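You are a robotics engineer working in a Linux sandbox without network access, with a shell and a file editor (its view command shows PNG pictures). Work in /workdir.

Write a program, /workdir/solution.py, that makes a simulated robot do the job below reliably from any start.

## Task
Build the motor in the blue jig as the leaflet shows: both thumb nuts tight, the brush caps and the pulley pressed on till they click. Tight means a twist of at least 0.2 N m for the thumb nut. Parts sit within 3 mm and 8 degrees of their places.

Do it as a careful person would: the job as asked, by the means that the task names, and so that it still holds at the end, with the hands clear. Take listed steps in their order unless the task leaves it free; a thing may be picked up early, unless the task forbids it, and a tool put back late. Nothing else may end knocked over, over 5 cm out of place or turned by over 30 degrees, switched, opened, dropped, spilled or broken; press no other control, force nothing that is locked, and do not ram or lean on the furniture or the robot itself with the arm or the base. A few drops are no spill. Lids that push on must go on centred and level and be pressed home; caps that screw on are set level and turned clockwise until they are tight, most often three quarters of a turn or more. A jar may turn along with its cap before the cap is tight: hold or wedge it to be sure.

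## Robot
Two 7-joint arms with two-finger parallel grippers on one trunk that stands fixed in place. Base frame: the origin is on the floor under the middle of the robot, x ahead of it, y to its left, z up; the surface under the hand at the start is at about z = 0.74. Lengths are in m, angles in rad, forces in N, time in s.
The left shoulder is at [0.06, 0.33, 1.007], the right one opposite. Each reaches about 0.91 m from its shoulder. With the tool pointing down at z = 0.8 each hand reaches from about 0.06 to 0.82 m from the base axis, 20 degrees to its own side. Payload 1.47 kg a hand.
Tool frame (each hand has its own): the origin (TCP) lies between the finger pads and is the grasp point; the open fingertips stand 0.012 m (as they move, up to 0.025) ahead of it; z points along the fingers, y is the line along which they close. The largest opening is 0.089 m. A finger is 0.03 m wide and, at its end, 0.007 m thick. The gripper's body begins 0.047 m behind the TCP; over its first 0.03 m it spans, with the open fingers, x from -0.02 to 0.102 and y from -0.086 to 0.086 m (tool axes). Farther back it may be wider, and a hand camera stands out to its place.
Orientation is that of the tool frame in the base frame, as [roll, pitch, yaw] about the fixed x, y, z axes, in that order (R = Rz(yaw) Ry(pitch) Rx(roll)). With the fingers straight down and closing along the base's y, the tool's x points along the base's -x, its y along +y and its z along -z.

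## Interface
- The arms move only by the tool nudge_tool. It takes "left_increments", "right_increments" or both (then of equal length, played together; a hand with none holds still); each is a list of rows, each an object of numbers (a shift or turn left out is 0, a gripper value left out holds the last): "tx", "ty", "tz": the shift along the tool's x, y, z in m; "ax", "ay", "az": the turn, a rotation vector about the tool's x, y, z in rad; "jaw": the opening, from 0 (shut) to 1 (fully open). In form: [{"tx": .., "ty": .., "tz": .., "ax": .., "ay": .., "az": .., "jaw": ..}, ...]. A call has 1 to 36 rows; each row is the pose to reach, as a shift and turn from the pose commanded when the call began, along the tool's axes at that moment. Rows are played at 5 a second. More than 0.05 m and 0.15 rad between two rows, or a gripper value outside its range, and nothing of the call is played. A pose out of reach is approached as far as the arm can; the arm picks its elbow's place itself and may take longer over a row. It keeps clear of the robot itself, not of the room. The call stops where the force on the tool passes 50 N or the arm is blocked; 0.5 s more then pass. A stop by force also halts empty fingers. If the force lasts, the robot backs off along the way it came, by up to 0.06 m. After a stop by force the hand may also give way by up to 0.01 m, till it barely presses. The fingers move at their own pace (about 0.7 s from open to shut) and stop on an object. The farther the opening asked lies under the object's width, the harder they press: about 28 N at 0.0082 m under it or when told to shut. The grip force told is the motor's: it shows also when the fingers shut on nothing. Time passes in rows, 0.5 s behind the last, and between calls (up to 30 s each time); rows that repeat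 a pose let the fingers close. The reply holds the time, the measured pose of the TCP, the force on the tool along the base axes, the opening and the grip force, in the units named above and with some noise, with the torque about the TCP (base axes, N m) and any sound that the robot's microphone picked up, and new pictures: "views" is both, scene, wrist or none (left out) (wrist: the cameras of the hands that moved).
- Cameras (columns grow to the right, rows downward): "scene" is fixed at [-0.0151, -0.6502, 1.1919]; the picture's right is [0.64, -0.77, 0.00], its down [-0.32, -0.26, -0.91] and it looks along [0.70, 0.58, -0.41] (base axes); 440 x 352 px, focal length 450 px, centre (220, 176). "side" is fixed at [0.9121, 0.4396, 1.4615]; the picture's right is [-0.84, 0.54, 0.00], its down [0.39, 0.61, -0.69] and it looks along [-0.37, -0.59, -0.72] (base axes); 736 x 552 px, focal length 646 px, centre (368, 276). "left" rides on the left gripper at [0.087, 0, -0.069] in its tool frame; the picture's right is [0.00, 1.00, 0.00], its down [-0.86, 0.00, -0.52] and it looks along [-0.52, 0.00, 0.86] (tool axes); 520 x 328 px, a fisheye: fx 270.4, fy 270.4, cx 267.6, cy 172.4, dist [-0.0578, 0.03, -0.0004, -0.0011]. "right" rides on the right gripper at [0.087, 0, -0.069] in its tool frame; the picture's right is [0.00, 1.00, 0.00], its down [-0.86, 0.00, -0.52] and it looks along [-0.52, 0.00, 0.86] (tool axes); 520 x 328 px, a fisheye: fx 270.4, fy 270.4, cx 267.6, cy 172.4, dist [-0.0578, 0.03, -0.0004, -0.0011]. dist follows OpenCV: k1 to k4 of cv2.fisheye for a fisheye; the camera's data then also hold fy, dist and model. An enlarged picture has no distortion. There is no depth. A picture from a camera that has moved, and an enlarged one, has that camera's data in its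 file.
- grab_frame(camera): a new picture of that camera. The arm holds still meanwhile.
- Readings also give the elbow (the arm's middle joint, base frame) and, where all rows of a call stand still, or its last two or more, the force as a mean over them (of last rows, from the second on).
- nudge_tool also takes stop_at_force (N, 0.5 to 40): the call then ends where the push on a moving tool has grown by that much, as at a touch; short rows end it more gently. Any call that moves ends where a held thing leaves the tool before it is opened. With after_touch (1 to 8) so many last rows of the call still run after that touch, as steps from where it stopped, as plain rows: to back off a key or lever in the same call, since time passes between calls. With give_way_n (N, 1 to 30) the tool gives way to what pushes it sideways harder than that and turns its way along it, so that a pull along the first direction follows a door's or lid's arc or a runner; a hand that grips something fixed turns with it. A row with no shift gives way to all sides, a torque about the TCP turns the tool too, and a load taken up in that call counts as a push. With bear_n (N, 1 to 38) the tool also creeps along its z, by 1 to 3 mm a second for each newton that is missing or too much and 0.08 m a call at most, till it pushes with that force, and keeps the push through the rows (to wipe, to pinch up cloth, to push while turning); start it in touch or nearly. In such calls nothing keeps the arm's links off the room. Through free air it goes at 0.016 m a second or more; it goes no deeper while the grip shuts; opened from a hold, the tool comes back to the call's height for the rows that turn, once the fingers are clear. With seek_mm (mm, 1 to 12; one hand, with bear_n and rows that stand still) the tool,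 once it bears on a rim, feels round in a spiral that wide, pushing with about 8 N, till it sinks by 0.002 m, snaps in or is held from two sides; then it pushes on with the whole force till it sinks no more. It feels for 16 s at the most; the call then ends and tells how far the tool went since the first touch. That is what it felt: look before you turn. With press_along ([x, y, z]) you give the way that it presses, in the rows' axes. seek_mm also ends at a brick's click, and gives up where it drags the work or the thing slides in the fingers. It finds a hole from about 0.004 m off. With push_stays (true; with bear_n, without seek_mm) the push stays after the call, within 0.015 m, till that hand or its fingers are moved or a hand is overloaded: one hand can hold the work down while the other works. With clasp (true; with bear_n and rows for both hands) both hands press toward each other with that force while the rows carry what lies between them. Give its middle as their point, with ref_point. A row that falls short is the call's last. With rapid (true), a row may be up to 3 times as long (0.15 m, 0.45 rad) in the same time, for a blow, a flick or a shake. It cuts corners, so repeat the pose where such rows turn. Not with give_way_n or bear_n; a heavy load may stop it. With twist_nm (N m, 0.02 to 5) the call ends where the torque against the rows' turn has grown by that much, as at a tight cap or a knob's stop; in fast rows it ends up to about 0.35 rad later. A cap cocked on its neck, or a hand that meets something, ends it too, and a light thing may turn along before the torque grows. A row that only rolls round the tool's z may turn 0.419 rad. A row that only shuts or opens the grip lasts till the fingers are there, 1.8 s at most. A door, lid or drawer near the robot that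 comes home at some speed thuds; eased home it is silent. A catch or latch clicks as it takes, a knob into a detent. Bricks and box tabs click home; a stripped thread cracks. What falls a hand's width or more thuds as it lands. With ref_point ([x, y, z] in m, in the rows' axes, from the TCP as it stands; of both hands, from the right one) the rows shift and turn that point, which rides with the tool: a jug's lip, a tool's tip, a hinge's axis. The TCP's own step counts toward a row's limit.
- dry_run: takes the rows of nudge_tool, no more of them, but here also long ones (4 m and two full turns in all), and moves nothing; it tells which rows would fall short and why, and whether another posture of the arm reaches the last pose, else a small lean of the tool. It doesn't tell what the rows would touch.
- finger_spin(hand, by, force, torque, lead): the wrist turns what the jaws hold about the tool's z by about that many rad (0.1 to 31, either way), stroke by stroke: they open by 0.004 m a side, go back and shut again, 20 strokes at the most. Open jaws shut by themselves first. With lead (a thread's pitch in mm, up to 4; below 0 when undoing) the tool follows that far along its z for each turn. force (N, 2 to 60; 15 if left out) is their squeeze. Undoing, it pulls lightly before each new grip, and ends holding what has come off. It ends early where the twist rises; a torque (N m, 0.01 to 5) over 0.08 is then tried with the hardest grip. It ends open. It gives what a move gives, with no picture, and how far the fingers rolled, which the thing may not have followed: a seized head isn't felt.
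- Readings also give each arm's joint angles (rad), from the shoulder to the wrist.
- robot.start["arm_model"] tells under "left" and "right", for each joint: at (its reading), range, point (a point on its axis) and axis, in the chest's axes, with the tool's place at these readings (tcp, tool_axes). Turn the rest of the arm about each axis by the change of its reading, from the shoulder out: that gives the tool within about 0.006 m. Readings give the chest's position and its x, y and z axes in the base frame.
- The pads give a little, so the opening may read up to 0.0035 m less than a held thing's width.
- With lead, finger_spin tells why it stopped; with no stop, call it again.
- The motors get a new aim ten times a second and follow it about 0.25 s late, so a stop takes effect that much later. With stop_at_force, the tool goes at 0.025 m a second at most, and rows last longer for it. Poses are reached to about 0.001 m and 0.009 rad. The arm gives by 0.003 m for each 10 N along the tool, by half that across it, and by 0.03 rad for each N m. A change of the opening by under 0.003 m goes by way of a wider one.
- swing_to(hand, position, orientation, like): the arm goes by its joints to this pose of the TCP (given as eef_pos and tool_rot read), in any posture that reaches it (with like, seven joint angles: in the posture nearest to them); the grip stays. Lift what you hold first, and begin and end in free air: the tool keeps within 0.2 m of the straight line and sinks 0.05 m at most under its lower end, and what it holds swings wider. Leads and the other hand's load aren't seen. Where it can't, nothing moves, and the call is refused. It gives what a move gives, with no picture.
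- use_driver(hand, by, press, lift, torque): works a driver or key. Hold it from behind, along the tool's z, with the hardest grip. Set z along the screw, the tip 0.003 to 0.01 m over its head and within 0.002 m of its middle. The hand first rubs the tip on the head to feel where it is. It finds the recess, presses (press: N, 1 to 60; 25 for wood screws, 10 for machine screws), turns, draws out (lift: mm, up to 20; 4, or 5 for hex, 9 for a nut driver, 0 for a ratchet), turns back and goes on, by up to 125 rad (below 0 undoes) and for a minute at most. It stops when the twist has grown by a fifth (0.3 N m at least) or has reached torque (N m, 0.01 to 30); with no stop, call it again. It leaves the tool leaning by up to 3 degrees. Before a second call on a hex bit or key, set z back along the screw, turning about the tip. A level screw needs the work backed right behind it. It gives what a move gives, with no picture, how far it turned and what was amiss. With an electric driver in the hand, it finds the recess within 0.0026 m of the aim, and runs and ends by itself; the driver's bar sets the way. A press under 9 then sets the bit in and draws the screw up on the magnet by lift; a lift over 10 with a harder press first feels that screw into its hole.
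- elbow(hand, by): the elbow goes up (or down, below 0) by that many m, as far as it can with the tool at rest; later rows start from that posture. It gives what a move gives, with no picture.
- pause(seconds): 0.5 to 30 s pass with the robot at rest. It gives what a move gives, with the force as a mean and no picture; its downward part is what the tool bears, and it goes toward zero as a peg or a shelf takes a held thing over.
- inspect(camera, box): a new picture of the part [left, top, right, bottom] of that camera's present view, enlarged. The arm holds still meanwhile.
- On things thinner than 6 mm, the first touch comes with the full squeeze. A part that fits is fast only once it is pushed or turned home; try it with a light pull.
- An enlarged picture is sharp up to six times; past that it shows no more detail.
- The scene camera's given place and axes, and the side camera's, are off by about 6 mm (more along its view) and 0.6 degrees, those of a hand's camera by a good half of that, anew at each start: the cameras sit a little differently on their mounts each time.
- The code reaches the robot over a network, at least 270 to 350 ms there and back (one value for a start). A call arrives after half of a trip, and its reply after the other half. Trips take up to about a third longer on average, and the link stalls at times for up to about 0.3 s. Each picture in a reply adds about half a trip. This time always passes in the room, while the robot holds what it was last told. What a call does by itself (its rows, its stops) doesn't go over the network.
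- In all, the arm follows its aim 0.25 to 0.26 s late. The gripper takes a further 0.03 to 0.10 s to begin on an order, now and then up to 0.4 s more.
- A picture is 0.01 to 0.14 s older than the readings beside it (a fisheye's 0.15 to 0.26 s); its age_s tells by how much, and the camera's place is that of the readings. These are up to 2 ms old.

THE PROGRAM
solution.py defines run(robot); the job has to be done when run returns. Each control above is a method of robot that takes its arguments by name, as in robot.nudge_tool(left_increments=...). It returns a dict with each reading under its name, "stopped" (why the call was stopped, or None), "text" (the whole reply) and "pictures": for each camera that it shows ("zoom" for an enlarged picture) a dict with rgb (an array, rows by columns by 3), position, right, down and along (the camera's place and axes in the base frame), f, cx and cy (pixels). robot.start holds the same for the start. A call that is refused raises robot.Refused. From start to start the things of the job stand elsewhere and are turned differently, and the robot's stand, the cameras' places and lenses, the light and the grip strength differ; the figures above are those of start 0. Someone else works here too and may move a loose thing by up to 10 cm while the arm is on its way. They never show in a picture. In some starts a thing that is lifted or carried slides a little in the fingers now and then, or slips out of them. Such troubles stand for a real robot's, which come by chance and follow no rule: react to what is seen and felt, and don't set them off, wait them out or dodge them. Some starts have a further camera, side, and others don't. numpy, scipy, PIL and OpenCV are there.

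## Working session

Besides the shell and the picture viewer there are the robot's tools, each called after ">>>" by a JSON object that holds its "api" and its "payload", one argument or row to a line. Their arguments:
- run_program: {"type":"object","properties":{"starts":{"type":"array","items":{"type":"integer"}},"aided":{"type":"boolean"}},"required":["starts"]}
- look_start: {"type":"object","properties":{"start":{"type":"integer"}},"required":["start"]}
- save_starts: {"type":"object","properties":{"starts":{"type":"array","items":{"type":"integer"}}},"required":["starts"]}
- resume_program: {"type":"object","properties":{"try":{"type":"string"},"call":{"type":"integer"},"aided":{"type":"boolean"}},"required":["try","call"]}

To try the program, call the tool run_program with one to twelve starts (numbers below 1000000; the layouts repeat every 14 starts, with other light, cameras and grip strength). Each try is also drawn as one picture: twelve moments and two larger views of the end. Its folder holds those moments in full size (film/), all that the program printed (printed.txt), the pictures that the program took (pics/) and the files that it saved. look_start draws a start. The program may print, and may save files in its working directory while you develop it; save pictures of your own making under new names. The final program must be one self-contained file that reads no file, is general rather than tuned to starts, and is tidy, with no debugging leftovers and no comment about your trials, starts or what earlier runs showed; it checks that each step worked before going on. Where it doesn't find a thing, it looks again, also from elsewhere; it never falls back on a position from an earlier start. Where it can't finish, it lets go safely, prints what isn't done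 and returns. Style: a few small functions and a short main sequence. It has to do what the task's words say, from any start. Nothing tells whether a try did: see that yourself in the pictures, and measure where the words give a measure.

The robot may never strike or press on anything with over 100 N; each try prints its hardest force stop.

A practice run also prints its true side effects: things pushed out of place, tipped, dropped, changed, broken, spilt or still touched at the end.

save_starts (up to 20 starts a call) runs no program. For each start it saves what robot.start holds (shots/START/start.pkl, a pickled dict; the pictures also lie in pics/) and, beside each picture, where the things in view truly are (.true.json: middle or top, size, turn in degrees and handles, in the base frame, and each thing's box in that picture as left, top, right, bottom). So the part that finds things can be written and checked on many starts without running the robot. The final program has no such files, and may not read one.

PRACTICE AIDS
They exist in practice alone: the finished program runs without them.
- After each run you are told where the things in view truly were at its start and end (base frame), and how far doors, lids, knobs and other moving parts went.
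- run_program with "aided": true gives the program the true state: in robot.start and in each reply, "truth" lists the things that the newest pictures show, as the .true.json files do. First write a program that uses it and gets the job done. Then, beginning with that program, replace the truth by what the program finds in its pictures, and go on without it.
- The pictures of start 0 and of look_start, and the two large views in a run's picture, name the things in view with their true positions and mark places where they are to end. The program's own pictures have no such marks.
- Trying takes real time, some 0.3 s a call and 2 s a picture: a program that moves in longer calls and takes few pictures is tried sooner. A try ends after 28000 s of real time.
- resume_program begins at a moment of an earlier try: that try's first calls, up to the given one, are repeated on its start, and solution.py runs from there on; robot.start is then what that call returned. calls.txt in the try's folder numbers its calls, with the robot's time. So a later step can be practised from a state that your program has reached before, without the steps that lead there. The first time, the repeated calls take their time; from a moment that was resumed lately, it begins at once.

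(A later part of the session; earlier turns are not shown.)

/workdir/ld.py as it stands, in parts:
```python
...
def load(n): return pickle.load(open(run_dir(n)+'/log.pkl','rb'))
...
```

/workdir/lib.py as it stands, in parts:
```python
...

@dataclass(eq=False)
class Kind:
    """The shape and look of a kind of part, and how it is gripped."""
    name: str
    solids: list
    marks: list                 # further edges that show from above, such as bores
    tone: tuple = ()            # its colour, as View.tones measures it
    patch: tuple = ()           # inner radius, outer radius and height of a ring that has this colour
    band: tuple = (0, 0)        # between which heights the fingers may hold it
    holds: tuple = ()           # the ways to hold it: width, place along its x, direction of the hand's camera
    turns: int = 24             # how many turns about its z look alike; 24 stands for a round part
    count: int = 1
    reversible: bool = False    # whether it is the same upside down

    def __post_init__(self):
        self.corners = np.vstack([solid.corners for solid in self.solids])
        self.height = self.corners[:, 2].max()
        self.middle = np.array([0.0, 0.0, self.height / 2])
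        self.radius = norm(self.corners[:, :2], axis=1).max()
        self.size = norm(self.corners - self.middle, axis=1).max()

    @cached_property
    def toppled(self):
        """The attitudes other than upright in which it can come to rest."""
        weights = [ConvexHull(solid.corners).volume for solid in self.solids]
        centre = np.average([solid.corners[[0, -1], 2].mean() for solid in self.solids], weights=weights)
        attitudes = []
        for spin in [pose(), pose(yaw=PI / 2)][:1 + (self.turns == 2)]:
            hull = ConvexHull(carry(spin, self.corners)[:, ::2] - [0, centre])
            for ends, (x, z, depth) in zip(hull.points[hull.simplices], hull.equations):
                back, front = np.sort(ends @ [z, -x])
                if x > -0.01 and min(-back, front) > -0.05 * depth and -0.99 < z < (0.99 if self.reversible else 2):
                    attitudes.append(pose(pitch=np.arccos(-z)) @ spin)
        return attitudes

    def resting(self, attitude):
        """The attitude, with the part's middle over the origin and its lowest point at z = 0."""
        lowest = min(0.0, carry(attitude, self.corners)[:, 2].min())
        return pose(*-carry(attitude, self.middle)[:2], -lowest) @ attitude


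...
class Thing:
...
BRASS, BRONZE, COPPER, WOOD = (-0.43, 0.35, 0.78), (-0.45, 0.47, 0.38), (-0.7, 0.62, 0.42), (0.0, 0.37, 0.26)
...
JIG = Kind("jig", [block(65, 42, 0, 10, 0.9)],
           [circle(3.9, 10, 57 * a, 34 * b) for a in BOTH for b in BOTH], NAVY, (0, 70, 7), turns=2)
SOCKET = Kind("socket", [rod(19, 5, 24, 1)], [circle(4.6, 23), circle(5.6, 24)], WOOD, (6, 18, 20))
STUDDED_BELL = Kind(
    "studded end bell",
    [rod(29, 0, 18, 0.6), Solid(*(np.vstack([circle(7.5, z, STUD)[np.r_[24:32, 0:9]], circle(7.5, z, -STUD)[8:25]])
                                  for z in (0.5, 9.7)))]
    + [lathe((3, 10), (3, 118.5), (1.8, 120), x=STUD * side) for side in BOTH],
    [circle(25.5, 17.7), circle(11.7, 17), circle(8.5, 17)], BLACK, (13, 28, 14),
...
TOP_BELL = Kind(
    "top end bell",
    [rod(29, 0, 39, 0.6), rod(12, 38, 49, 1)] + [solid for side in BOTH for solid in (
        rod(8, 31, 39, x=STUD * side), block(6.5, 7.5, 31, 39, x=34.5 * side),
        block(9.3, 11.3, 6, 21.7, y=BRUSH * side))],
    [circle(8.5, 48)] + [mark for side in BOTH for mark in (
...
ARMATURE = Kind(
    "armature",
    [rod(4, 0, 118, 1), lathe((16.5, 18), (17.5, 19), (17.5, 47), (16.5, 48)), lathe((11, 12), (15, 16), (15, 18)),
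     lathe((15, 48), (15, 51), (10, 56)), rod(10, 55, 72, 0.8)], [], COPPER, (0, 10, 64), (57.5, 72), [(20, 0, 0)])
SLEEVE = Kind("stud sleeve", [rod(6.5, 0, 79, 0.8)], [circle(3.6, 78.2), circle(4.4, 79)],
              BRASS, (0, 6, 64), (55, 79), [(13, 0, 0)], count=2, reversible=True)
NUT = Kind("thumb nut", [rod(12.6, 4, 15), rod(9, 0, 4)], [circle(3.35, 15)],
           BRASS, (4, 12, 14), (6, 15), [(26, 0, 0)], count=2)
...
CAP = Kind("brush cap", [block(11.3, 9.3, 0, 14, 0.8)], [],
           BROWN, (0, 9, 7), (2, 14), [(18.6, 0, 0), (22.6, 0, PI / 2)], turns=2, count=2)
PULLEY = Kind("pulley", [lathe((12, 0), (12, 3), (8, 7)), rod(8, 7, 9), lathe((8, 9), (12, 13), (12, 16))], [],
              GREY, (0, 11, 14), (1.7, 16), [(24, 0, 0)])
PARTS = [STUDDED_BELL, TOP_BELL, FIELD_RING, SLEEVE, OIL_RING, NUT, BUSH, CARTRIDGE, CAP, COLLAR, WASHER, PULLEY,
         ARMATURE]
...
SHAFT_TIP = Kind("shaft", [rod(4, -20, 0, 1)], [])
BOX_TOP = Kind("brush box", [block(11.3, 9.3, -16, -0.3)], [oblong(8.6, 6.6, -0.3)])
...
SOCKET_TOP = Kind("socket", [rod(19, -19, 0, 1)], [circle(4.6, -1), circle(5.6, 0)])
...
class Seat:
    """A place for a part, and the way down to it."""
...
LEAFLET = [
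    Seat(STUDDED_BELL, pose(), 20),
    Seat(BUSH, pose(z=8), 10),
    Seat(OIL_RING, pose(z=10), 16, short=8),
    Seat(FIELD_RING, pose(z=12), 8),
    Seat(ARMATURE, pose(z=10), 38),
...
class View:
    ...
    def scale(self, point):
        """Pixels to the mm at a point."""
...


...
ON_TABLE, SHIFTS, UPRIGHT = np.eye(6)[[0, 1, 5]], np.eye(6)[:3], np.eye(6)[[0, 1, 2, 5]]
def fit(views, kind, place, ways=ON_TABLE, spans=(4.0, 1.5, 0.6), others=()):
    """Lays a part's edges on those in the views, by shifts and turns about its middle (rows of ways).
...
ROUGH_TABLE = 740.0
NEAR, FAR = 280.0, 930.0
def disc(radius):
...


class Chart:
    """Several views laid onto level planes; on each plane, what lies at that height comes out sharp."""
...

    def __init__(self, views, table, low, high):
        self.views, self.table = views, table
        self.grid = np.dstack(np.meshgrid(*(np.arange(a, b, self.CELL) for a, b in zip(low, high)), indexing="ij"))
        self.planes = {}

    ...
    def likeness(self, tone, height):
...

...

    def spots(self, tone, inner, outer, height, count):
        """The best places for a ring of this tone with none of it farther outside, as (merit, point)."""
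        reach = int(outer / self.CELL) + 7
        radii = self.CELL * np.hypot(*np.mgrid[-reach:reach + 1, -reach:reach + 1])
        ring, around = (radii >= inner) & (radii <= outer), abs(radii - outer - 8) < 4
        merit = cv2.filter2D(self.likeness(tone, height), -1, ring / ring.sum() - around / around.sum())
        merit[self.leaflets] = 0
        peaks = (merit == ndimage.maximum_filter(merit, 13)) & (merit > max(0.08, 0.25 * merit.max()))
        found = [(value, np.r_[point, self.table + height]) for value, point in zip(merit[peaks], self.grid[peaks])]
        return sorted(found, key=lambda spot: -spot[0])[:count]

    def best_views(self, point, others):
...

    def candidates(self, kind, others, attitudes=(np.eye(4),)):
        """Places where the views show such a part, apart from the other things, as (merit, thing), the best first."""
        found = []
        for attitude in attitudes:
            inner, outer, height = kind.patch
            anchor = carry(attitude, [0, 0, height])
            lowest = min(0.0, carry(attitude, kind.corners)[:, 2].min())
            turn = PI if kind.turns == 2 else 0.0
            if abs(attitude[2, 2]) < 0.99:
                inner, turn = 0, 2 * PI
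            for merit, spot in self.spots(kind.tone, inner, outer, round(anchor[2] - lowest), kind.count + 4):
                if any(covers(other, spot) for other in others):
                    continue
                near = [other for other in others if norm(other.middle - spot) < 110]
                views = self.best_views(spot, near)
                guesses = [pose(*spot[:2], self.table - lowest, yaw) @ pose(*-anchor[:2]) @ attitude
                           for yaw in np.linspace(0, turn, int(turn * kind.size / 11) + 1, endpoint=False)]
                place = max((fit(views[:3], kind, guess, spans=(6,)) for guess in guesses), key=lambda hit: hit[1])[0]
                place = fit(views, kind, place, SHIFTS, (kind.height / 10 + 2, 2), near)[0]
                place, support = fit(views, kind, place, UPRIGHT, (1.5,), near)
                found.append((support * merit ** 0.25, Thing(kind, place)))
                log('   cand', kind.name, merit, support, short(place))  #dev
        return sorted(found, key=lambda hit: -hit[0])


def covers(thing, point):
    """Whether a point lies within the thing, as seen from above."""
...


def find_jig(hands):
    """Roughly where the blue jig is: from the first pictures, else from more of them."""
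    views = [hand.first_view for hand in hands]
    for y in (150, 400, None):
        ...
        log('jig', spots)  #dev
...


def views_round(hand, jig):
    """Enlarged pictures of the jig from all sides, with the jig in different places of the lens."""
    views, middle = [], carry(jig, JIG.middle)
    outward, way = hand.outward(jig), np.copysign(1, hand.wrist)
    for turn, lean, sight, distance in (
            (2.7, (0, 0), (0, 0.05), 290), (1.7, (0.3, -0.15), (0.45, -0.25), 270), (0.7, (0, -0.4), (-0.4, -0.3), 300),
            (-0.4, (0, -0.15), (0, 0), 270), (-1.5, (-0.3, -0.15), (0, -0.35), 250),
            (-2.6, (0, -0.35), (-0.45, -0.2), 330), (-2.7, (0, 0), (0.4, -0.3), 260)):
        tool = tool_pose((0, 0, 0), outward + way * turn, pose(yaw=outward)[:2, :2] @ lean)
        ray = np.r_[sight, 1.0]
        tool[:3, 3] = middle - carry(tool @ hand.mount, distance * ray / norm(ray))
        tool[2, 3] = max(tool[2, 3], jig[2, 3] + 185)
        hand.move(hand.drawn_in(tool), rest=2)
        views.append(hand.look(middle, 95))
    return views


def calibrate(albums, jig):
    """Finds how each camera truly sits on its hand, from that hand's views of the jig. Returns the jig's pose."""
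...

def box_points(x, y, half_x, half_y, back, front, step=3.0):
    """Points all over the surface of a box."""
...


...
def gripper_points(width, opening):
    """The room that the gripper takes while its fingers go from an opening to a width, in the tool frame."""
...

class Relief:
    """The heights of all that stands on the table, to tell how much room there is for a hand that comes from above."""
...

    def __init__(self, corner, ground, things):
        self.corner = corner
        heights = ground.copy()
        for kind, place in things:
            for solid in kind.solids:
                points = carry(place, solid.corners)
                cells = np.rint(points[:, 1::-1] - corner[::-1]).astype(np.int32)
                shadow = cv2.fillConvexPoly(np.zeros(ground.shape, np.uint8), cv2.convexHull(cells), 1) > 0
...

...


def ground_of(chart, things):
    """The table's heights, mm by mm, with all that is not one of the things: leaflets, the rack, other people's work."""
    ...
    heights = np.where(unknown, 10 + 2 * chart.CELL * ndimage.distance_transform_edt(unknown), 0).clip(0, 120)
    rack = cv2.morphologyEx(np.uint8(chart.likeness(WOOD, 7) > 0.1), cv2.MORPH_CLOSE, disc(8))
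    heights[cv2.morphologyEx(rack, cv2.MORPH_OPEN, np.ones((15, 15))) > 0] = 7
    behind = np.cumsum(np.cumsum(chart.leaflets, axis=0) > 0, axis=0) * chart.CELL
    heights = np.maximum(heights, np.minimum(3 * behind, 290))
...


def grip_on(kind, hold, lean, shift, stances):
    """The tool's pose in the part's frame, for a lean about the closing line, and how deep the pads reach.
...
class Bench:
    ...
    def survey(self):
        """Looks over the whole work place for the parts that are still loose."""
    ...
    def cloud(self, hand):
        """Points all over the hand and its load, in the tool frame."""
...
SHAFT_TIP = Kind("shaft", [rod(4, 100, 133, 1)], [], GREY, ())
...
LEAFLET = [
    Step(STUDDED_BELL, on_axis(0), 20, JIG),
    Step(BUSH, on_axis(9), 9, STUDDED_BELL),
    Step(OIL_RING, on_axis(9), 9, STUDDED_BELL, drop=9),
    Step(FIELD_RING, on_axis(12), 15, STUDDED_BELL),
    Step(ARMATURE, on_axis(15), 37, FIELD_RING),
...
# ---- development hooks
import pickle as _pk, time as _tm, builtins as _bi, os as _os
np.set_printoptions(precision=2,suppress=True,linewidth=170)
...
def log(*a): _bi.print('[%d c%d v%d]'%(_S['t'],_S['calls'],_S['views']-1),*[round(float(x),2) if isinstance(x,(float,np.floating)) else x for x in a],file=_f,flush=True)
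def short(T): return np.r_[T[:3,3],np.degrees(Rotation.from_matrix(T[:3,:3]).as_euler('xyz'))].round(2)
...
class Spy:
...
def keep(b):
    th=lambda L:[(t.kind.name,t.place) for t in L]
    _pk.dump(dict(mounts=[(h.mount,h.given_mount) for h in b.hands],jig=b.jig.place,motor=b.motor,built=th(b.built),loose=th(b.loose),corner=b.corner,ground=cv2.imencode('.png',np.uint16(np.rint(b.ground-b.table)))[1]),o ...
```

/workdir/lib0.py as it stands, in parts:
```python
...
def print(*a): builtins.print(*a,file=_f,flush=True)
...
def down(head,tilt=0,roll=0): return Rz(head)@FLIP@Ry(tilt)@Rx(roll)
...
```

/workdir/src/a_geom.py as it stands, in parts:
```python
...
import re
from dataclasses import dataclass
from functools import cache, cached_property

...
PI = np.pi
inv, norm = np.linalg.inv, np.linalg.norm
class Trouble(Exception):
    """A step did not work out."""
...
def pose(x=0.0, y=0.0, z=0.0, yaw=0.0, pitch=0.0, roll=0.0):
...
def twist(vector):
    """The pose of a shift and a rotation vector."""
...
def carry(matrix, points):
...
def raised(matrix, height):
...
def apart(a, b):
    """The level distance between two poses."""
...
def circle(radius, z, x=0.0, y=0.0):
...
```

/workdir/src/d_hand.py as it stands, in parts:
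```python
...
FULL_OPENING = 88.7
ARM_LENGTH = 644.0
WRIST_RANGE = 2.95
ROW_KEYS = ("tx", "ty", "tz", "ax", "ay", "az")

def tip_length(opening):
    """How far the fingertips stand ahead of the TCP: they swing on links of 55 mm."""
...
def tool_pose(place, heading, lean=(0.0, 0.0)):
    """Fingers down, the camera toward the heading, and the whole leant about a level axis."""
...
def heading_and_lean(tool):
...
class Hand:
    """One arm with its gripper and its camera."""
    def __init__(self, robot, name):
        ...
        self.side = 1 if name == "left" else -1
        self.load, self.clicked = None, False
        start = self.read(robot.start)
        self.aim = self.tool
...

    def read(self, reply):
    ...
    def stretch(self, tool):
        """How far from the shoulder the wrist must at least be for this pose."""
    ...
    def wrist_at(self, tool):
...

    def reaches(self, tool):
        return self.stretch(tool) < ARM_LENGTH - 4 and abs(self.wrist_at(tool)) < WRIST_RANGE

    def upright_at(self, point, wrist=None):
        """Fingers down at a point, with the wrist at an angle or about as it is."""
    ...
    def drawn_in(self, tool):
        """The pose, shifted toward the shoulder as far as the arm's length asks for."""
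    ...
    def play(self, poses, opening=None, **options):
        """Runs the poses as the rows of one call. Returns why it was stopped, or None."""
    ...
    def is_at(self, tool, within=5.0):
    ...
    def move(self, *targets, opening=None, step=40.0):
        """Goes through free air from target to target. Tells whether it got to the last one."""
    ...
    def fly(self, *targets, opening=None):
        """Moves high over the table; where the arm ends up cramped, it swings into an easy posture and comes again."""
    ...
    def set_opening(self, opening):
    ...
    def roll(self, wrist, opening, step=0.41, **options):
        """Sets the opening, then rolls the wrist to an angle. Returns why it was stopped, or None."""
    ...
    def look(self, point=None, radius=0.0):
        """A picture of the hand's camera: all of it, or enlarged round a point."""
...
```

```bash
cd /workdir && python3 - <<'E'
p='src/b_parts.py'; s=open(p).read()
s=s.replace('''        attitudes = []
        for spin in [pose(), pose(yaw=PI / 2)][:1 + (self.turns == 2)]:''','''        attitudes = {}
        for spin in [pose(), pose(yaw=PI / 2)][:1 + (self.turns == 2)]:''')
s=s.replace('''                    attitudes.append(pose(pitch=np.arccos(-z)) @ spin)
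        return attitudes
''','''                    attitude = pose(pitch=np.arccos(-z)) @ spin
                    attitudes.setdefault(tuple(attitude[2].round(2)), attitude)
        return list(attitudes.values())
''')
open(p,'w').write(s)

p='src/f_plan.py'; s=open(p).read()
s=s.replace('''    behind = np.cumsum(''','''    for kind, place in things:
        if kind is SLEEVE:
            heights[norm(chart.grid - place[:2, 3], axis=2) < 4] = PEG_HEIGHT * (place[2, 2] > 0.9)
    behind = np.cumsum(''')
s=s.replace('''def box_points(''','''PEG_HEIGHT = 42.0
PICK_GAP, RELEASE_GAP = 10.0, 5.0
TRAVEL_HEIGHT = 160.0
LEANS = np.radians(sorted(range(-170, 181, 10), key=abs))


def box_points(''')
a=s.index('@dataclass\nclass Plan')
s=s[:a]+'''@dataclass
class Plan:
    """Which hand takes a thing, how, and where to. Start and goal are those of its look-alike poses that suit the grip."""
    cost: float
    hand: Hand
    thing: Thing
    width: float
    grip: np.ndarray
    start: np.ndarray
    goal: Seat


def look_alikes(seats):
    return [replace(seat, place=seat.place @ pose(yaw=yaw))
            for seat in seats for yaw in np.linspace(0, 2 * PI, seat.kind.turns, endpoint=False)]


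def stance_cost(hand, relief, place, grip, width, gap):
    """What speaks against holding a part like this at a place; infinite where it cannot be done."""
    tool = place @ grip
    high = tool.copy()
    high[2, 3] += max(0.0, relief.table + TRAVEL_HEIGHT - place[2, 3])
    if not (hand.reaches(tool) and hand.reaches(high)) or relief.room(hand.wrist_points(tool)) < 2:
        return np.inf
    cost = (np.inf, 3.0, 1.2, 0.4, 0.0)[relief.room(carry(tool, gripper_points(width, width + gap)))]
    sight = np.linspace(carry(tool, hand.mount[:3, 3]), carry(tool, [0, 0, tip_length(width) - 4]), 50)[:-6]
    cost += (2.0, 0.6, 0.3, 0.1, 0.0)[relief.room(sight)]
    cost += sum(3.0 for failed in hand.mishaps if norm((tool - failed) / [0.7, 0.7, 0.7, 25]) < 1)
    return cost + (hand.wrist_at(tool) / PI) ** 4 + 2 * (hand.stretch(high) / ARM_LENGTH) ** 6


def best_stance(hand, relief, seats, grip, width, gap):
    return min(((stance_cost(hand, relief, seat.place, grip, width, gap), seat) for seat in seats), key=lambda hit: hit[0])


def grips(kind, starts, goals):
    """The grips that point down, with the closing line level, at some starts and goals: (cost, width, grip, those)."""
    for lean, hold in itertools.product(LEANS, kind.holds):
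        turn = pose(yaw=hold[2], pitch=-lean, roll=PI)
        ends = [[seat for seat in end if abs(seat.place[2] @ turn[:, 1]) < 0.05 and seat.place[2] @ turn[:, 2] < -0.15]
                for end in (starts, goals)]
        if all(ends):
            stances = [end[0].place for end in ends]
            tilts = [np.arccos(min(1.0, -stance[2] @ turn[:, 2])) for stance in stances]
            for shift in (0, 8, -8, 12, -12)[:5 if max(tilts) > 0.1 else 3]:
                grip, depth = grip_on(kind, hold, lean, shift, stances)
                if depth > 0.5:
                    yield 2.5 * sum(tilts) + abs(shift) / 8 + 3 * (1 - 2 * depth / np.ptp(kind.band)), hold[0], grip, ends


def plan_move(hands, relief, thing, seats):
    """The best way to take a thing to one of the seats, or None."""
    best, least = None, np.inf
    options = grips(thing.kind, look_alikes([Seat(*thing)]), look_alikes(seats))
    for (cost, width, grip, (starts, goals)), hand in itertools.product(sorted(options, key=lambda hit: hit[0]), hands):
        if cost >= least:
            break
        taking, start = best_stance(hand, relief, starts, grip, width, PICK_GAP)
        if cost + taking < least:
            leaving, goal = best_stance(hand, relief, goals, grip, width, RELEASE_GAP)
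            if cost + taking + leaving < least:
                least = cost + taking + leaving
                best = Plan(least, hand, thing, width, grip, start.place, goal)
    return best


'''
s=s.replace('''    def __init__(self, corner, ground, things):
        self.corner = corner
''','''    def __init__(self, corner, ground, things):
        self.corner, self.table = corner, float(ground.min())
''')
open(p,'w').write(s)
p='src/a_geom.py'; s=open(p).read()
s=s.replace("from dataclasses import dataclass\n","from dataclasses import dataclass, replace\n")
open(p,'w').write(s)
p='src/d_hand.py'; s=open(p).read()
s=s.replace('''    def reaches(self, tool):''','''    def wrist_points(self, tool):
        """Points on the underside of the wrist, which stands behind the gripper and toward the shoulder."""
        inward = twist([0, 0, 0, *heading_and_lean(tool)[1], 0]) @ twist([0, 0, 0, 0, 0, self.outward(tool) + PI])
        return carry(tool, [0, 0, -247]) + 76 * inward[:3, 0] + WRIST_BALL

    def reaches(self, tool):''')
s=s.replace('''ROW_KEYS = ''','''WRIST_BALL = np.vstack([circle(50, -25), circle(35, -42), circle(15, -52)])
ROW_KEYS = ''')
open(p,'w').write(s)

p='src/e_find.py'; s=open(p).read()
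s=s.replace('''    def __init__(self, views, table, low, high):
        self.views, self.table = views, table
''','''    def __init__(self, views, table, low, high, earlier=None):
        self.views, self.table, self.earlier = views, table, earlier
''')
s=s.replace("merit[self.leaflets] = 0","merit[(self.earlier or self).leaflets] = 0")
s=s.replace('''    def candidates(self''','''    def denies(self, thing, others):
        """Whether the views show well that the thing is not at its place."""
        views = [view for view in self.best_views(thing.middle, others) if view.scale(thing.middle) > 0.75]
        return len(views) > 1 and fit(views, *thing, ON_TABLE, (3, 1), others)[1] < 0.45

    def candidates(self''')
a=s.index('def find_jig'); b=s.index('def calibrate')
s=s[:a]+'''def views_round(hand, jig):
    """Enlarged pictures of the jig from all sides, with the jig in different places of the lens."""
    views, middle = [], carry(jig, JIG.middle)
    outward, way = hand.outward(jig), np.copysign(1, hand.wrist)
    for turn, lean, sight, distance in (
            (2.7, (0, 0), (0, 0.05), 290), (1.7, (0.3, -0.15), (0.45, -0.25), 270), (0.7, (0, -0.4), (-0.4, -0.3), 300),
            (-0.4, (0, -0.15), (0, 0), 270), (-1.5, (-0.3, -0.15), (0, -0.35), 250),
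            (-2.6, (0, -0.35), (-0.45, -0.2), 330), (-2.7, (0, 0), (0.4, -0.3), 260)):
        tool = tool_pose((0, 0, 0), outward + way * turn, pose(yaw=outward)[:2, :2] @ lean)
        ray = np.r_[sight, 1.0]
        tool[:3, 3] = middle - carry(tool @ hand.mount, distance * ray / norm(ray))
        tool[2, 3] = max(tool[2, 3], jig[2, 3] + 185)
        hand.fly(hand.drawn_in(tool))
        views.append(hand.look(middle, 95))
    return views


'''+s[b:]
open(p,'w').write(s)
E
cat > src/g_bench.py <<'E'
# ---------------------------------------------------------------- the bench

LOOKING_HEIGHT = 210.0
WORK_PLACE = 385.0


class Bench:
    """Both hands, and what is known of the table."""

    def __init__(self, robot):
        self.hands = [Hand(robot, name) for name in ("left", "right")]
        self.hand = None                    # the one that is at work
        self.table, self.jig, self.motor = ROUGH_TABLE, None, None
        self.chart, self.corner, self.ground = None, None, None
        self.built, self.loose, self.ever_seen = [], [], []

    def things(self, *without):
        built = [Thing(seat.kind, self.motor @ seat.place) for seat in self.built]
        return [self.jig] + built + [thing for thing in self.loose if thing not in without]

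    def around(self, thing):
        """The things that may hide part of this one."""
        return [other for other in self.things() if (distance := norm(other.middle - thing.middle)) < 140
                and (other.kind is not thing.kind or distance > 10)]

    def relief(self, *without):
        return Relief(self.corner, self.ground, self.things(*without))

    def aloft(self, hand, tool):
        """The pose, raised till the hand and its load pass over all parts."""
        return hand.drawn_in(raised(tool, max(0.0, self.table + TRAVEL_HEIGHT - carry(tool, cloud(hand))[:, 2].min())))

    def route(self, hand, tool):
        """Up, across and down; round the leaflet where that is in the way."""
        up, over = self.aloft(hand, hand.aim), self.aloft(hand, tool)
        relief = self.ground is not None and self.relief()
        if relief and any(relief.room(carry(on_way, cloud(hand))) < 3 for on_way in hand.way([up, over], 20)
                          if apart(on_way, up) > 10):
            log('  detour')  #dev
            return up, *(pose(min(0.0, self.jig.place[0, 3] - end[0, 3])) @ end for end in (up, over)), over, tool
        return up, over, tool

    def park(self, hand):
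        hand.fly(*self.route(hand, hand.upright_at(hand.shoulder + [400, 210 * hand.side, 0])))

    def take_turn(self, hand):
        if hand is not self.hand:
            self.park(self.hands[hand.side > 0])
            self.hand = hand

    def travel(self, hand, tool, opening=None):
        self.take_turn(hand)
        hand.fly(*self.route(hand, tool), opening=opening)

    def hand_for(self, point):
        """The hand at work if it reaches the point with its fingers down, else the nearer one."""
        if self.hand.stretch(self.hand.upright_at(point)) < ARM_LENGTH - 10:
            return self.hand
        return self.hands[int(point[1] < 0)]

    def views_from(self, stations, height=LOOKING_HEIGHT):
        """Wide pictures from above these places, looking away from the robot."""
        views = []
        for x, y in stations:
            hand, point = self.hands[int(y < 0)], np.array([x, y, self.table + height])
            wrist = np.clip(np.copysign(PI, hand.wrist) - hand.outward(pose(*point)), -2.85, 2.85)
            self.travel(hand, hand.drawn_in(hand.upright_at(point, wrist)), FULL_OPENING)
            views.append(hand.look())
        return views

    def find_jig(self):
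        """Finds the blue jig, and from it how the cameras sit on the hands."""
        views = [hand.first_view for hand in self.hands]
        for lanes in ((), (100, -100), (-350, 350)):
            views += self.views_from([(520, lane) for lane in lanes], 260)
            spots = Chart(views, self.table, (250, -700), (900, 700)).spots(JIG.tone, *JIG.patch, 1)
            log('jig', spots)  #dev
            if spots and spots[0][0] > 0.3:
                break
        else:
            raise Trouble("the blue jig was not found")
        rough, albums = pose(*spots[0][1][:2], self.table), {}
        for hand in self.hands:
            self.take_turn(hand)
            albums[hand] = views_round(hand, rough)
        self.jig = Thing(JIG, calibrate(albums, rough))
        self.table, self.motor = self.jig.place[2, 3], raised(self.jig.place, JIG.height)
        log('jig', short(self.jig.place))  #dev

    def missing(self):
        return [kind for kind in PARTS + [SOCKET] if sum(thing.kind is kind for thing in self.things()) < kind.count]

    def tours(self, near):
        """Sets of places to look from: round a point, over the whole work place, and between the places of that."""
        x, y = self.jig.place[:2, 3]
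        if near is not None:
            yield np.clip(near, (x - 130, y - 330), (x + 100, y + 330)) + [(-90, -70), (30, -70), (30, 70), (-90, 70)]
        for lanes, rows in ((range(-320, 321, 160), (-220, -100, 20, 130)), (range(-400, 401, 160), (-160, -40, 80))):
            lanes = sorted(y + np.array(lanes), key=lambda lane: (lane * self.hand.side < 0, abs(lane)))
            yield [(x + row, lane) for index, lane in enumerate(lanes) for row in rows[::1 - 2 * (index % 2)]]

    def find_parts(self, wanted, near=None):
        """Looks for the loose parts, from more and more places till those of the wanted kinds are found."""
        y = self.jig.place[1, 3]
        for stations in self.tours(near):
            chart = Chart(self.views_from(stations), self.table, (NEAR, y - 500), (FAR, y + 500), self.chart)
            self.loose = [thing for thing in self.loose if not chart.denies(thing, self.around(thing))]
            log('missing', [kind.name for kind in self.missing()])  #dev
            if not self.chart:
                self.chart, self.corner = chart, chart.grid[0, 0]
                self.recognise(chart, first=True)
            self.recognise(chart, first=False)
            self.ground = ground_of(self.chart, [self.jig] + self.ever_seen)
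            if not set(wanted) & set(self.missing()):
                return

    def recognise(self, chart, first):
        """Adds the missing parts that the chart shows: at first only those that stand upright in the work place."""
        for kind in self.missing():
            attitudes = [pose()] + ([] if first or kind is SOCKET else kind.toppled)
            for merit, thing in chart.candidates(kind, self.things()[1:], attitudes):
                inside = abs(thing.middle[1] - self.jig.place[1, 3]) < WORK_PLACE
                taken = any(covers(other, thing.middle) for other in self.things()[1:])
                if merit > (0.5 if first else 0.45 if inside else 0.6) and (inside or not first) \
                        and not taken and kind in self.missing():
                    self.settle(thing)
                    self.loose.append(thing)
                    self.ever_seen.append(Thing(*thing))
                    log('found', kind.name, merit, short(thing.place))  #dev

    def settle(self, thing):
        """Sets a thing's height to that of what it stands on."""
        floor = 0.0
        if covers(self.jig, thing.middle):
            floor = JIG.height
        elif thing.kind is not SOCKET and self.chart.rack[norm(self.chart.grid - thing.middle[:2], axis=2) < 2].any():
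            floor = RACK_HEIGHT
        thing.place[2, 3] = self.table + floor - min(0.0, (thing.kind.corners @ thing.place[2, :3]).min())

    def stopovers(self, kind, attitude=None):
        """Seats where a part can wait: for the armature its socket, else places on the table with room round them."""
        sockets = [thing.place for thing in self.loose if thing.kind is SOCKET]
        if kind is ARMATURE and sockets and attitude is None:
            return [Seat(kind, raised(sockets[0], 12), 12, SOCKET_TOP)]
        room = ndimage.distance_transform_edt(self.relief().layers[0][::4, ::4] < self.table + 1) * 4 - kind.size
        points = self.corner + 4 * np.dstack(np.indices(room.shape))
        merit = np.minimum(room, 60) - 0.15 * norm(points - (470, self.jig.place[1, 3] / 2), axis=2)
        merit[(room < 8) | (abs(points[..., 0] - 530) > 160)] = -np.inf
        turn = 2 * PI if attitude is not None else PI if kind.turns == 2 else 0.1
        seats = []
        for _ in range(3):
            if np.isfinite(merit.max()):
                spot = points[merit == merit.max()][0]
                merit[norm(points - spot, axis=2) < 70] = -np.inf
                seats += [Seat(kind, pose(*spot, self.table, yaw) @ kind.resting(pose() if attitude is None else attitude))
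                          for yaw in np.arange(0, turn, PI / 6)]
        return seats

    def plan(self, things, seats, *without):
        """The best way to take one of the things to one of the seats, or None."""
        plans = [plan_move(self.hands, self.relief(thing, *without), thing, seats) for thing in things]
        return min(filter(None, plans), key=lambda plan: plan.cost, default=None)

    def check_seat(self, seat):
        """Looks at the motor from above and follows its place. Returns the pose of the seat's part, or None."""
        bells = [bell for bell in self.built + [seat] if bell.kind in (STUDDED_BELL, TOP_BELL)]
        point = np.r_[self.motor[:2, 3], self.table + LOOKING_HEIGHT]
        hand = self.hand_for(point)
        for wrist in (None, hand.wrist - np.copysign(2.0, hand.wrist)):
            self.travel(hand, hand.drawn_in(hand.upright_at(point, wrist) @ pose(-30)))
            view = hand.look(carry(self.motor, [0, 0, 70]), 80)
            bell = Thing(bells[-1].kind, self.motor @ bells[-1].place)
            place, support = fit([view], *bell, ON_TABLE, (5, 1.5), self.around(bell))
            log('  motor', support, short(inv(self.jig.place) @ place))  #dev
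            if support > 0.4:
                self.motor = place @ inv(bells[-1].place)
            part = Thing(seat.kind, raised(self.motor @ seat.place, seat.short * (seat.kind is NUT)))
            place, support = fit([view], *part, ON_TABLE, (3, 1), self.around(part))
            log('  sits', support, short(inv(part.place) @ place), 'z', (lambda hit: (round(hit[1], 2), round(hit[0][2, 3] - place[2, 3], 1)))(fit([view], part.kind, place, SHIFTS, (6, 2, 1), self.around(part))))  #dev
            if support > 0.4 and apart(place, part.place) < 3:
                return place
        return None


E
cat > src/h_work.py <<'E'
# ---------------------------------------------------------------- the work

SNUG, TIGHT = 0.12, 0.22
GRIP_PRESS, TIP_PRESS = 20.0, 38.0


def plan_stopover(bench, things, seat, *without):
    """A plan that takes one of the things to where, or turns it so that, it can be gripped for its seat."""
    onward = [(plan.cost, stop) for stop in bench.stopovers(seat.kind)
              if (plan := bench.plan([Thing(seat.kind, stop.place)], [seat], *without))]
    good = [stop for cost, stop in onward if cost < min(cost for cost, _ in onward) + 1.5]
    plan = bench.plan(things, good, *without) or bench.plan(things, [stop for _, stop in onward], *without)
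    overturned = [thing for thing in things if thing.place[2, 2] < -0.5]
    for attitude in seat.kind.toppled:
        if not plan and abs(attitude[2, 2]) < 0.5:
            plan = bench.plan(overturned, bench.stopovers(seat.kind, attitude), *without)
    return plan


def next_move(bench, seat):
    """What to move for this seat: a thing off the jig, the part to its seat or a stopover, or a thing out of the way."""
    if not any(thing.kind is seat.kind for thing in bench.loose):
        bench.find_parts([seat.kind])
    things = [thing for thing in bench.loose if thing.kind is seat.kind]
    others = [thing for thing in bench.loose if thing.kind not in (seat.kind, SOCKET)]
    for other in others:
        if not bench.built and covers(bench.jig, other.middle):
            return bench.plan([other], bench.stopovers(other.kind))
    if plan := bench.plan(things, [seat]) or plan_stopover(bench, things, seat):
        return plan
    for other in others:
        if min(apart(other.place, end.place) for end in things + [seat]) < 130 and (
                bench.plan(things, [seat], other) or plan_stopover(bench, things, seat, other)):
            if plan := bench.plan([other], bench.stopovers(other.kind)):
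                return plan
    return None


def pick(bench, plan):
    """Takes the thing after a close look, and measures how it lies in the fingers."""
    hand, thing, kind = plan.hand, plan.thing, plan.thing.kind
    thing.place, tool = plan.start, plan.start @ plan.grip
    fingertips = carry(tool, gripper_points(plan.width, plan.width))[:, 2].min()
    bench.travel(hand, raised(tool, carry(thing.place, kind.corners)[:, 2].max() + 8 - fingertips), plan.width + PICK_GAP)
    bench.loose.remove(thing)
    view = hand.look(thing.middle, kind.size + 8)
    thing.place, support = fit([view], *thing, ON_TABLE, (5, 1.2, 0.5), bench.around(thing))
    log('  sight', support, short(inv(plan.start) @ thing.place))  #dev
    if support < 0.5:
        raise Trouble(f"the {kind.name} is not where it was")
    tool = thing.place @ plan.grip
    blocked = hand.play(hand.way([raised(tool, hand.aim[2, 3] - tool[2, 3] - 4), tool], 5), stop_at_force=5)
    log('  at', short(inv(tool) @ hand.tool))  #dev
    if not blocked and hand.is_at(tool):
        hand.set_opening(0)
    if abs(hand.opening - plan.width + 0.5) > 3:
        hand.mishaps.append(tool)
        hand.set_opening(plan.width + PICK_GAP)
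        raise Trouble(f"the fingers did not get the {kind.name}")
    view = hand.look(thing.middle, kind.size + 4)
    place, support = fit([view], *thing, ON_TABLE, (2, 0.6), bench.around(thing))
    hand.load = Thing(kind, inv(view.tool) @ place)
    log('  held', hand.opening, support, short(plan.grip @ hand.load.place))  #dev
    hand.move(raised(hand.aim, 20), step=8)


def check_load(bench, hand):
    """Follows a slide of the load in the fingers."""
    kind, held = hand.load
    view = hand.look(carry(hand.tool @ held, kind.middle), kind.size + 8)
    before = view.tool @ held
    place, support = fit([view], kind, before, ON_TABLE, (1.2, 0.5))
    slides = np.array([[*view.tool[:3, 0], 0, 0, 0], [*view.tool[:3, 2], 0, 0, 0], [0, 0, 0, *view.tool[:3, 1]]])
    slid, better = max((fit([view], kind, fit([view], kind, before, slides, spans)[0], np.eye(6), (0.5,))
                        for spans in ((2, 0.7), (10, 3, 1))), key=lambda hit: hit[1])
    log('  load', support, short(inv(before) @ place), 'slid', better, short(inv(before) @ slid))  #dev
    if better > support + 0.1 or apart(place, before) > 0.7:
        place, support = slid, better
    if support < 0.4:
        raise Trouble(f"the {kind.name} is not seen well in the fingers")
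    hand.load.place = inv(view.tool) @ place


def take_aim(bench, hand, seat):
    """Hovers beside the seat and looks at the load and the guide. Returns how far off the guide stands."""
    tool = seat.place @ inv(hand.load.place)
    aside = pose(yaw=heading_and_lean(tool)[0])[:3, 0] * (seat.kind.radius + 15 if seat.guide else 0)
    bench.travel(hand, bench.aloft(hand, pose(*-aside) @ tool))
    check_load(bench, hand)
    if not seat.guide:
        return np.zeros(2)
    expected = raised(seat.place, seat.entry)
    view = hand.look(expected[:3, 3], seat.guide.size + 4)
    screens = [thing for thing in bench.things() if thing.kind is TOP_BELL and seat.guide is not BOX_TOP]
    place, support = fit([view], seat.guide, expected, SHIFTS[:2], (4, 1.2, 0.5),
                         screens + [Thing(seat.kind, view.tool @ hand.load.place)])
    log('  guide', seat.guide.name, support, (place - expected)[:2, 3])  #dev
    return (place - expected)[:2, 3] * (support > 0.4)


def lower(bench, hand, seat, offset):
    """Lowers the load to its seat, feeling for the way in where it is held up. Tells whether it got there."""
    tool = seat.place @ inv(hand.load.place)

    def at(height):
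        # The shaft leans in its bush, and is drawn upright on the way down.
        share = np.interp(height / seat.entry, [0.4, 0.8], [0, 1]) if seat.guide is SHAFT_TIP else 1.0
        return pose(*share * offset, height) @ tool

    if not hand.move(bench.aloft(hand, at(seat.entry)), at(seat.entry + 5), step=30):
        return False
    for may_seek in (True, True, False):
        heights = [hand.aim[2, 3] - tool[2, 3] - 1.5]
        while heights[-1] > seat.short - 2:
            wary = heights[-1] > seat.entry - 3 or heights[-1] < seat.short + 7
            heights.append(heights[-1] - 1.5 - (0 if wary else seat.entry / 32))
        hand.play([at(height) for height in heights[-36:]], stop_at_force=6)
        left = hand.tool[2, 3] - tool[2, 3]
        log('  down', left, (hand.tool - at(left))[:2, 3], hand.force)  #dev
        if left < seat.short + 1.5 or not seat.entry:
            return True
        if may_seek:
            hand.play([hand.aim] * 3, bear_n=12, seek_mm=3, press_along=(-hand.aim[2, :3]).tolist())
            log('  seek', hand.tool[2, 3] - tool[2, 3], hand.force)  #dev
            if hand.tool[2, 3] - tool[2, 3] > left - 1.5:
                return False
            tool[:2, 3] += (hand.tool - at(hand.tool[2, 3] - tool[2, 3]))[:2, 3]
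    return False


def press(hand, depth, force):
    """Pushes down by a depth and by what the arm gives under the force, then eases off."""
    start = hand.tool[2, 3]  #dev
    while _S.get('curve', 1) and hand.load and hand.force[2] < force and hand.aim[2, 3] > start - depth - 0.3 * force:  #dev
        hand.play([raised(hand.aim, -1.5)] * 2)  #dev
        log('   curve', hand.tool[2, 3] - start + depth, hand.force, hand.clicked)  #dev
    if _S.get('curve', 1) and hand.load: return hand.play([raised(hand.aim, hand.tool[2, 3] - hand.aim[2, 3])])  #dev
    hand.play([raised(hand.aim, -way) for way in np.arange(1.5, depth + 0.3 * force + 2, 1.5)], stop_at_force=force)
    log('  pressed', hand.tool[2, 3] - start + depth, hand.force, hand.clicked)  #dev
    hand.play([raised(hand.aim, hand.tool[2, 3] - hand.aim[2, 3])])


def let_go(hand):
    """Opens the fingers and lifts them clear of the part."""
    (kind, held), hand.load = hand.load, None
    clear = carry(hand.tool @ held, kind.corners)[:, 2].max() + 8 - carry(hand.tool, cloud(hand))[:, 2].min()
    hand.play([hand.aim] * 2 + hand.way([raised(hand.aim, clear)], 10), hand.opening + RELEASE_GAP + 1)


def set_down(bench, hand, seat):
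    """Brings the load to the seat and lets go of it; what must click is pressed till it does."""
    hand.clicked = False
    if not any(lower(bench, hand, seat, take_aim(bench, hand, seat)) for _ in range(3)):
        raise Trouble(f"the {seat.kind.name} does not go in")
    snaps = seat.kind in (CAP, PULLEY) and seat.short
    if snaps:
        press(hand, (hand.tool @ hand.load.place - seat.place)[2, 3], GRIP_PRESS)
    let_go(hand)
    if snaps and not hand.clicked:
        hand.set_opening(0)
        press(hand, carry(hand.tool, cloud(hand))[:, 2].min() - seat.place[2, 3] - seat.kind.height, TIP_PRESS)


def set_aside(bench, hand):
    """Puts the load down where there is room, else where it came from."""
    kind, held = hand.load
    seats = look_alikes(bench.stopovers(kind)) + [hand.origin]
    seat = best_stance(hand, bench.relief(), seats[::-1], inv(held), round(hand.opening), RELEASE_GAP)[1]
    set_down(bench, hand, seat)
    bench.loose.append(Thing(kind, seat.place))


def screw_tight(bench, nut):
    """Runs the nut down its stud, stroke by stroke, then tightens it slowly with the hardest grip."""
    width = NUT.holds[0][0]
    point = carry(nut, [0, 0, tip_length(width) - 1])
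    hand = bench.hand_for(point)
    bench.travel(hand, hand.upright_at(point), width + PICK_GAP)
    turned = 0.0
    for _ in range(10):
        hand.roll(WRIST_RANGE, width + 7)
        stopped = hand.roll(-WRIST_RANGE, 0, twist_nm=SNUG)
        turned += WRIST_RANGE - hand.wrist
        log('  stroke', turned, hand.opening, hand.torque, hand.force, hand.tool[:3, 3] - point)  #dev
        if stopped and turned > 8 * PI:
            break
    for twist_nm in (0.2, 0.24, 0.28, 0.34):  #dev
        hand.roll(max(hand.wrist, -1.5), width + 7)  #dev
        before = hand.wrist  #dev
        stopped = hand.roll(hand.wrist - 1.2, 0, 0.1, twist_nm=twist_nm)  #dev
        log('  tighten', twist_nm, before - hand.wrist, hand.opening, hand.torque, hand.force)  #dev
        if not stopped: break  #dev
    return True  #dev
    for _ in range(3):
        hand.roll(max(hand.wrist, -1.5), width + 7)
        if hand.roll(hand.wrist - 1.2, 0, 0.1, twist_nm=TIGHT):
            return True
    return False


def bring_part(bench, seat):
    """Moves things till a part is seen to sit at this seat of the motor. Returns its pose."""
    for _ in range(10):
        plan = next_move(bench, replace(seat, place=bench.motor @ seat.place))
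        if not plan:
            raise Trouble(f"no {seat.kind.name} was found that a hand can bring to its place")
        log('STEP', plan.thing.kind.name, plan.hand.name, plan.cost, 'grip', short(plan.grip), 'from', short(plan.start), 'to', short(plan.goal.place), 'real', round(_tm.time() - _T0))  #dev
        try:
            plan.hand.origin = Seat(plan.thing.kind, plan.start)
            pick(bench, plan)
            set_down(bench, plan.hand, plan.goal)
            if not covers(bench.jig, plan.goal.place[:3, 3] * 0.5 + bench.motor[:3, 3] * 0.5):
                bench.loose.append(Thing(plan.thing.kind, plan.goal.place))
                continue
        except Trouble as trouble:
            print(f"Trying again, as {trouble}.")
            log('TROUBLE', trouble)  #dev
            if plan.hand.load:
                set_aside(bench, plan.hand)
        near = plan.hand.tool
        if apart(near, bench.motor) < 100 and (place := bench.check_seat(seat)) is not None:
            return place
        bench.find_parts([plan.thing.kind], near[:2, 3])
    raise Trouble(f"the {seat.kind.name} did not get to its place")


def fit_part(bench, seat):
    """One step of the leaflet."""
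    place = bring_part(bench, seat)
    if seat.kind in (CAP, PULLEY) and not any(hand.clicked for hand in bench.hands):
        log('NO CLICK')  #dev
    if seat.kind is NUT:
        tight = screw_tight(bench, place)
        bench.hand.set_opening(NUT.holds[0][0] + PICK_GAP)
        if not tight:
            raise Trouble("the thumb nut does not come tight")
    bench.built.append(seat)


def clear_hands(bench):
    if bench.hand:
        if bench.hand.load:
            set_aside(bench, bench.hand)
        bench.park(bench.hand)


def run(robot):
    robot = Spy(robot)  #dev
    bench = Bench(robot)
    try:
        bench.find_jig()
        bench.find_parts(PARTS)
        for seat in LEAFLET:
            keep(bench)  #dev
            fit_part(bench, seat)
        print("The motor is built.")
    except (Trouble, robot.Refused) as trouble:
        print(f"Stopped, as {trouble}. Not fitted: {', '.join(seat.kind.name for seat in LEAFLET[len(bench.built):])}.")
    except Exception: log(_tb.format_exc()); print('CRASH')  #dev
    try:
        clear_hands(bench)
    except (Trouble, robot.Refused) as trouble:
        print(f"The hands are not clear, as {trouble}.")
    log('real', _tm.time() - _T0)  #dev
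E
rm src/g_work.py
python3 - <<'E'
p='/workdir/src/f_plan.py'; s=open(p).read()
s=s.replace('''    rack = cv2.morphologyEx(np.uint8(chart.likeness(WOOD, 7) > 0.1), cv2.MORPH_CLOSE, disc(8))
    heights[cv2.morphologyEx(rack, cv2.MORPH_OPEN, np.ones((15, 15))) > 0] = 7
''','''    heights[chart.rack] = RACK_HEIGHT
''').replace("PEG_HEIGHT = 42.0","RACK_HEIGHT, PEG_HEIGHT = 6.0, 42.0")
s=s.replace('''class Relief:''','''def cloud(hand):
    """Points all over the hand and its load, in the tool frame."""
    points = gripper_points(round(hand.opening), round(hand.opening))
    return np.vstack([points, carry(hand.load.place, hand.load.kind.corners)]) if hand.load else points


class Relief:''')
open(p,'w').write(s)
p='/workdir/src/e_find.py'; s=open(p).read()
s=s.replace('''    def spots(self''','''    @cached_property
    def rack(self):
        """Where the wooden rack lies."""
        wood = cv2.morphologyEx(np.uint8(self.likeness(WOOD, 7) > 0.1), cv2.MORPH_CLOSE, disc(8))
        return cv2.morphologyEx(wood, cv2.MORPH_OPEN, np.ones((15, 15))) > 0

    def spots(self''')
open(p,'w').write(s)
p='/workdir/src/d_hand.py'; s=open(p).read()
s=s.replace('''        self.load, self.clicked = None, False
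''','''        self.load, self.origin = None, None     # what it holds, in the tool frame, and where that came from
        self.clicked, self.mishaps = False, []
''')
open(p,'w').write(s)
p='/workdir/dev.py'; s=open(p).read()
s=s.replace("import pickle as _pk,","import traceback as _tb, pickle as _pk,")
s=s.replace("built=th(b.built)","built=len(b.built),seen=th(b.ever_seen),hand=b.hand.name")
open(p,'w').write(s)
E
cat > mk.py <<'E'
# offline: first survey on the recordings -> v/w*.pkl
from sv import *
import lib,warnings; warnings.simplefilter('ignore')
class R: pass
def bench_of(s):
    r=R(); r.start=pickle.load(open('shots/%d/start.pkl'%s,'rb')); r.start.setdefault('text',''); b=Bench(r); b.hand=b.hands[0]; return b
if __name__=='__main__':
  for s in map(int,sys.argv[1:]):
    out=[]
    lib.log=lambda *a: out.append(a) if a[0]=='found' else None
    V,J=survey(s); b=bench_of(s); b.jig=Thing(JIG,J); b.table=J[2,3]; b.motor=raised(J,10); b.views_from=lambda st:V; t=time.time()
    b.find_parts([])
    print(s,round(time.time()-t),'missing',[k.name for k in b.missing()],[(a[1],round(a[2],2),a[3].round().tolist()) for a in out if a[2]<.6 or abs(a[3][2]-b.table-6*(a[1]=='stud sleeve'))>1],flush=True)
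    pickle.dump((b.corner,b.ground,[(t.kind.name,t.place) for t in b.loose+[b.jig]]),open('v/w%d.pkl'%s,'wb'))
E
export OMP_NUM_THREADS=1; python3 build.py && (python3 mk.py 0 1 2 3 4 5 6 > o1 2>&1 & python3 mk.py 7 8 9 10 11 12 13 > o2 2>&1; wait; cat o1 o2)
```

```text
0 20 missing [] []
1 17 missing [] [('armature', np.float64(0.62), [535.0, -48.0, 749.0, 0.0, 0.0, 0.0])]
2 16 missing [] []
3 19 missing [] [('armature', np.float64(0.6), [392.0, -29.0, 740.0, 0.0, 0.0, 0.0])]
4 18 missing [] [('pulley', np.float64(0.59), [819.0, 220.0, 739.0, 0.0, 0.0, 0.0]), ('armature', np.float64(0.56), [700.0, 341.0, 739.0, 0.0, 0.0, 0.0])]
5 20 missing [] [('armature', np.float64(0.64), [580.0, 44.0, 750.0, 0.0, 0.0, 0.0])]
6 19 missing [] [('armature', np.float64(0.57), [604.0, 184.0, 740.0, 0.0, 0.0, 0.0])]
7 22 missing [] [('armature', np.float64(0.46), [739.0, 196.0, 757.0, -33.0, 90.0, 0.0])]
8 16 missing [] []
9 20 missing [] []
10 16 missing [] [('thrust collar', np.float64(0.59), [811.0, -298.0, 739.0, 0.0, 0.0, 0.0]), ('armature', np.float64(0.59), [665.0, 64.0, 739.0, 0.0, 0.0, 0.0])]
11 18 missing [] []
12 20 missing [] []
13 21 missing [] [('thrust collar', np.float64(0.6), [762.0, -112.0, 740.0, 0.0, 0.0, 0.0])]
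```

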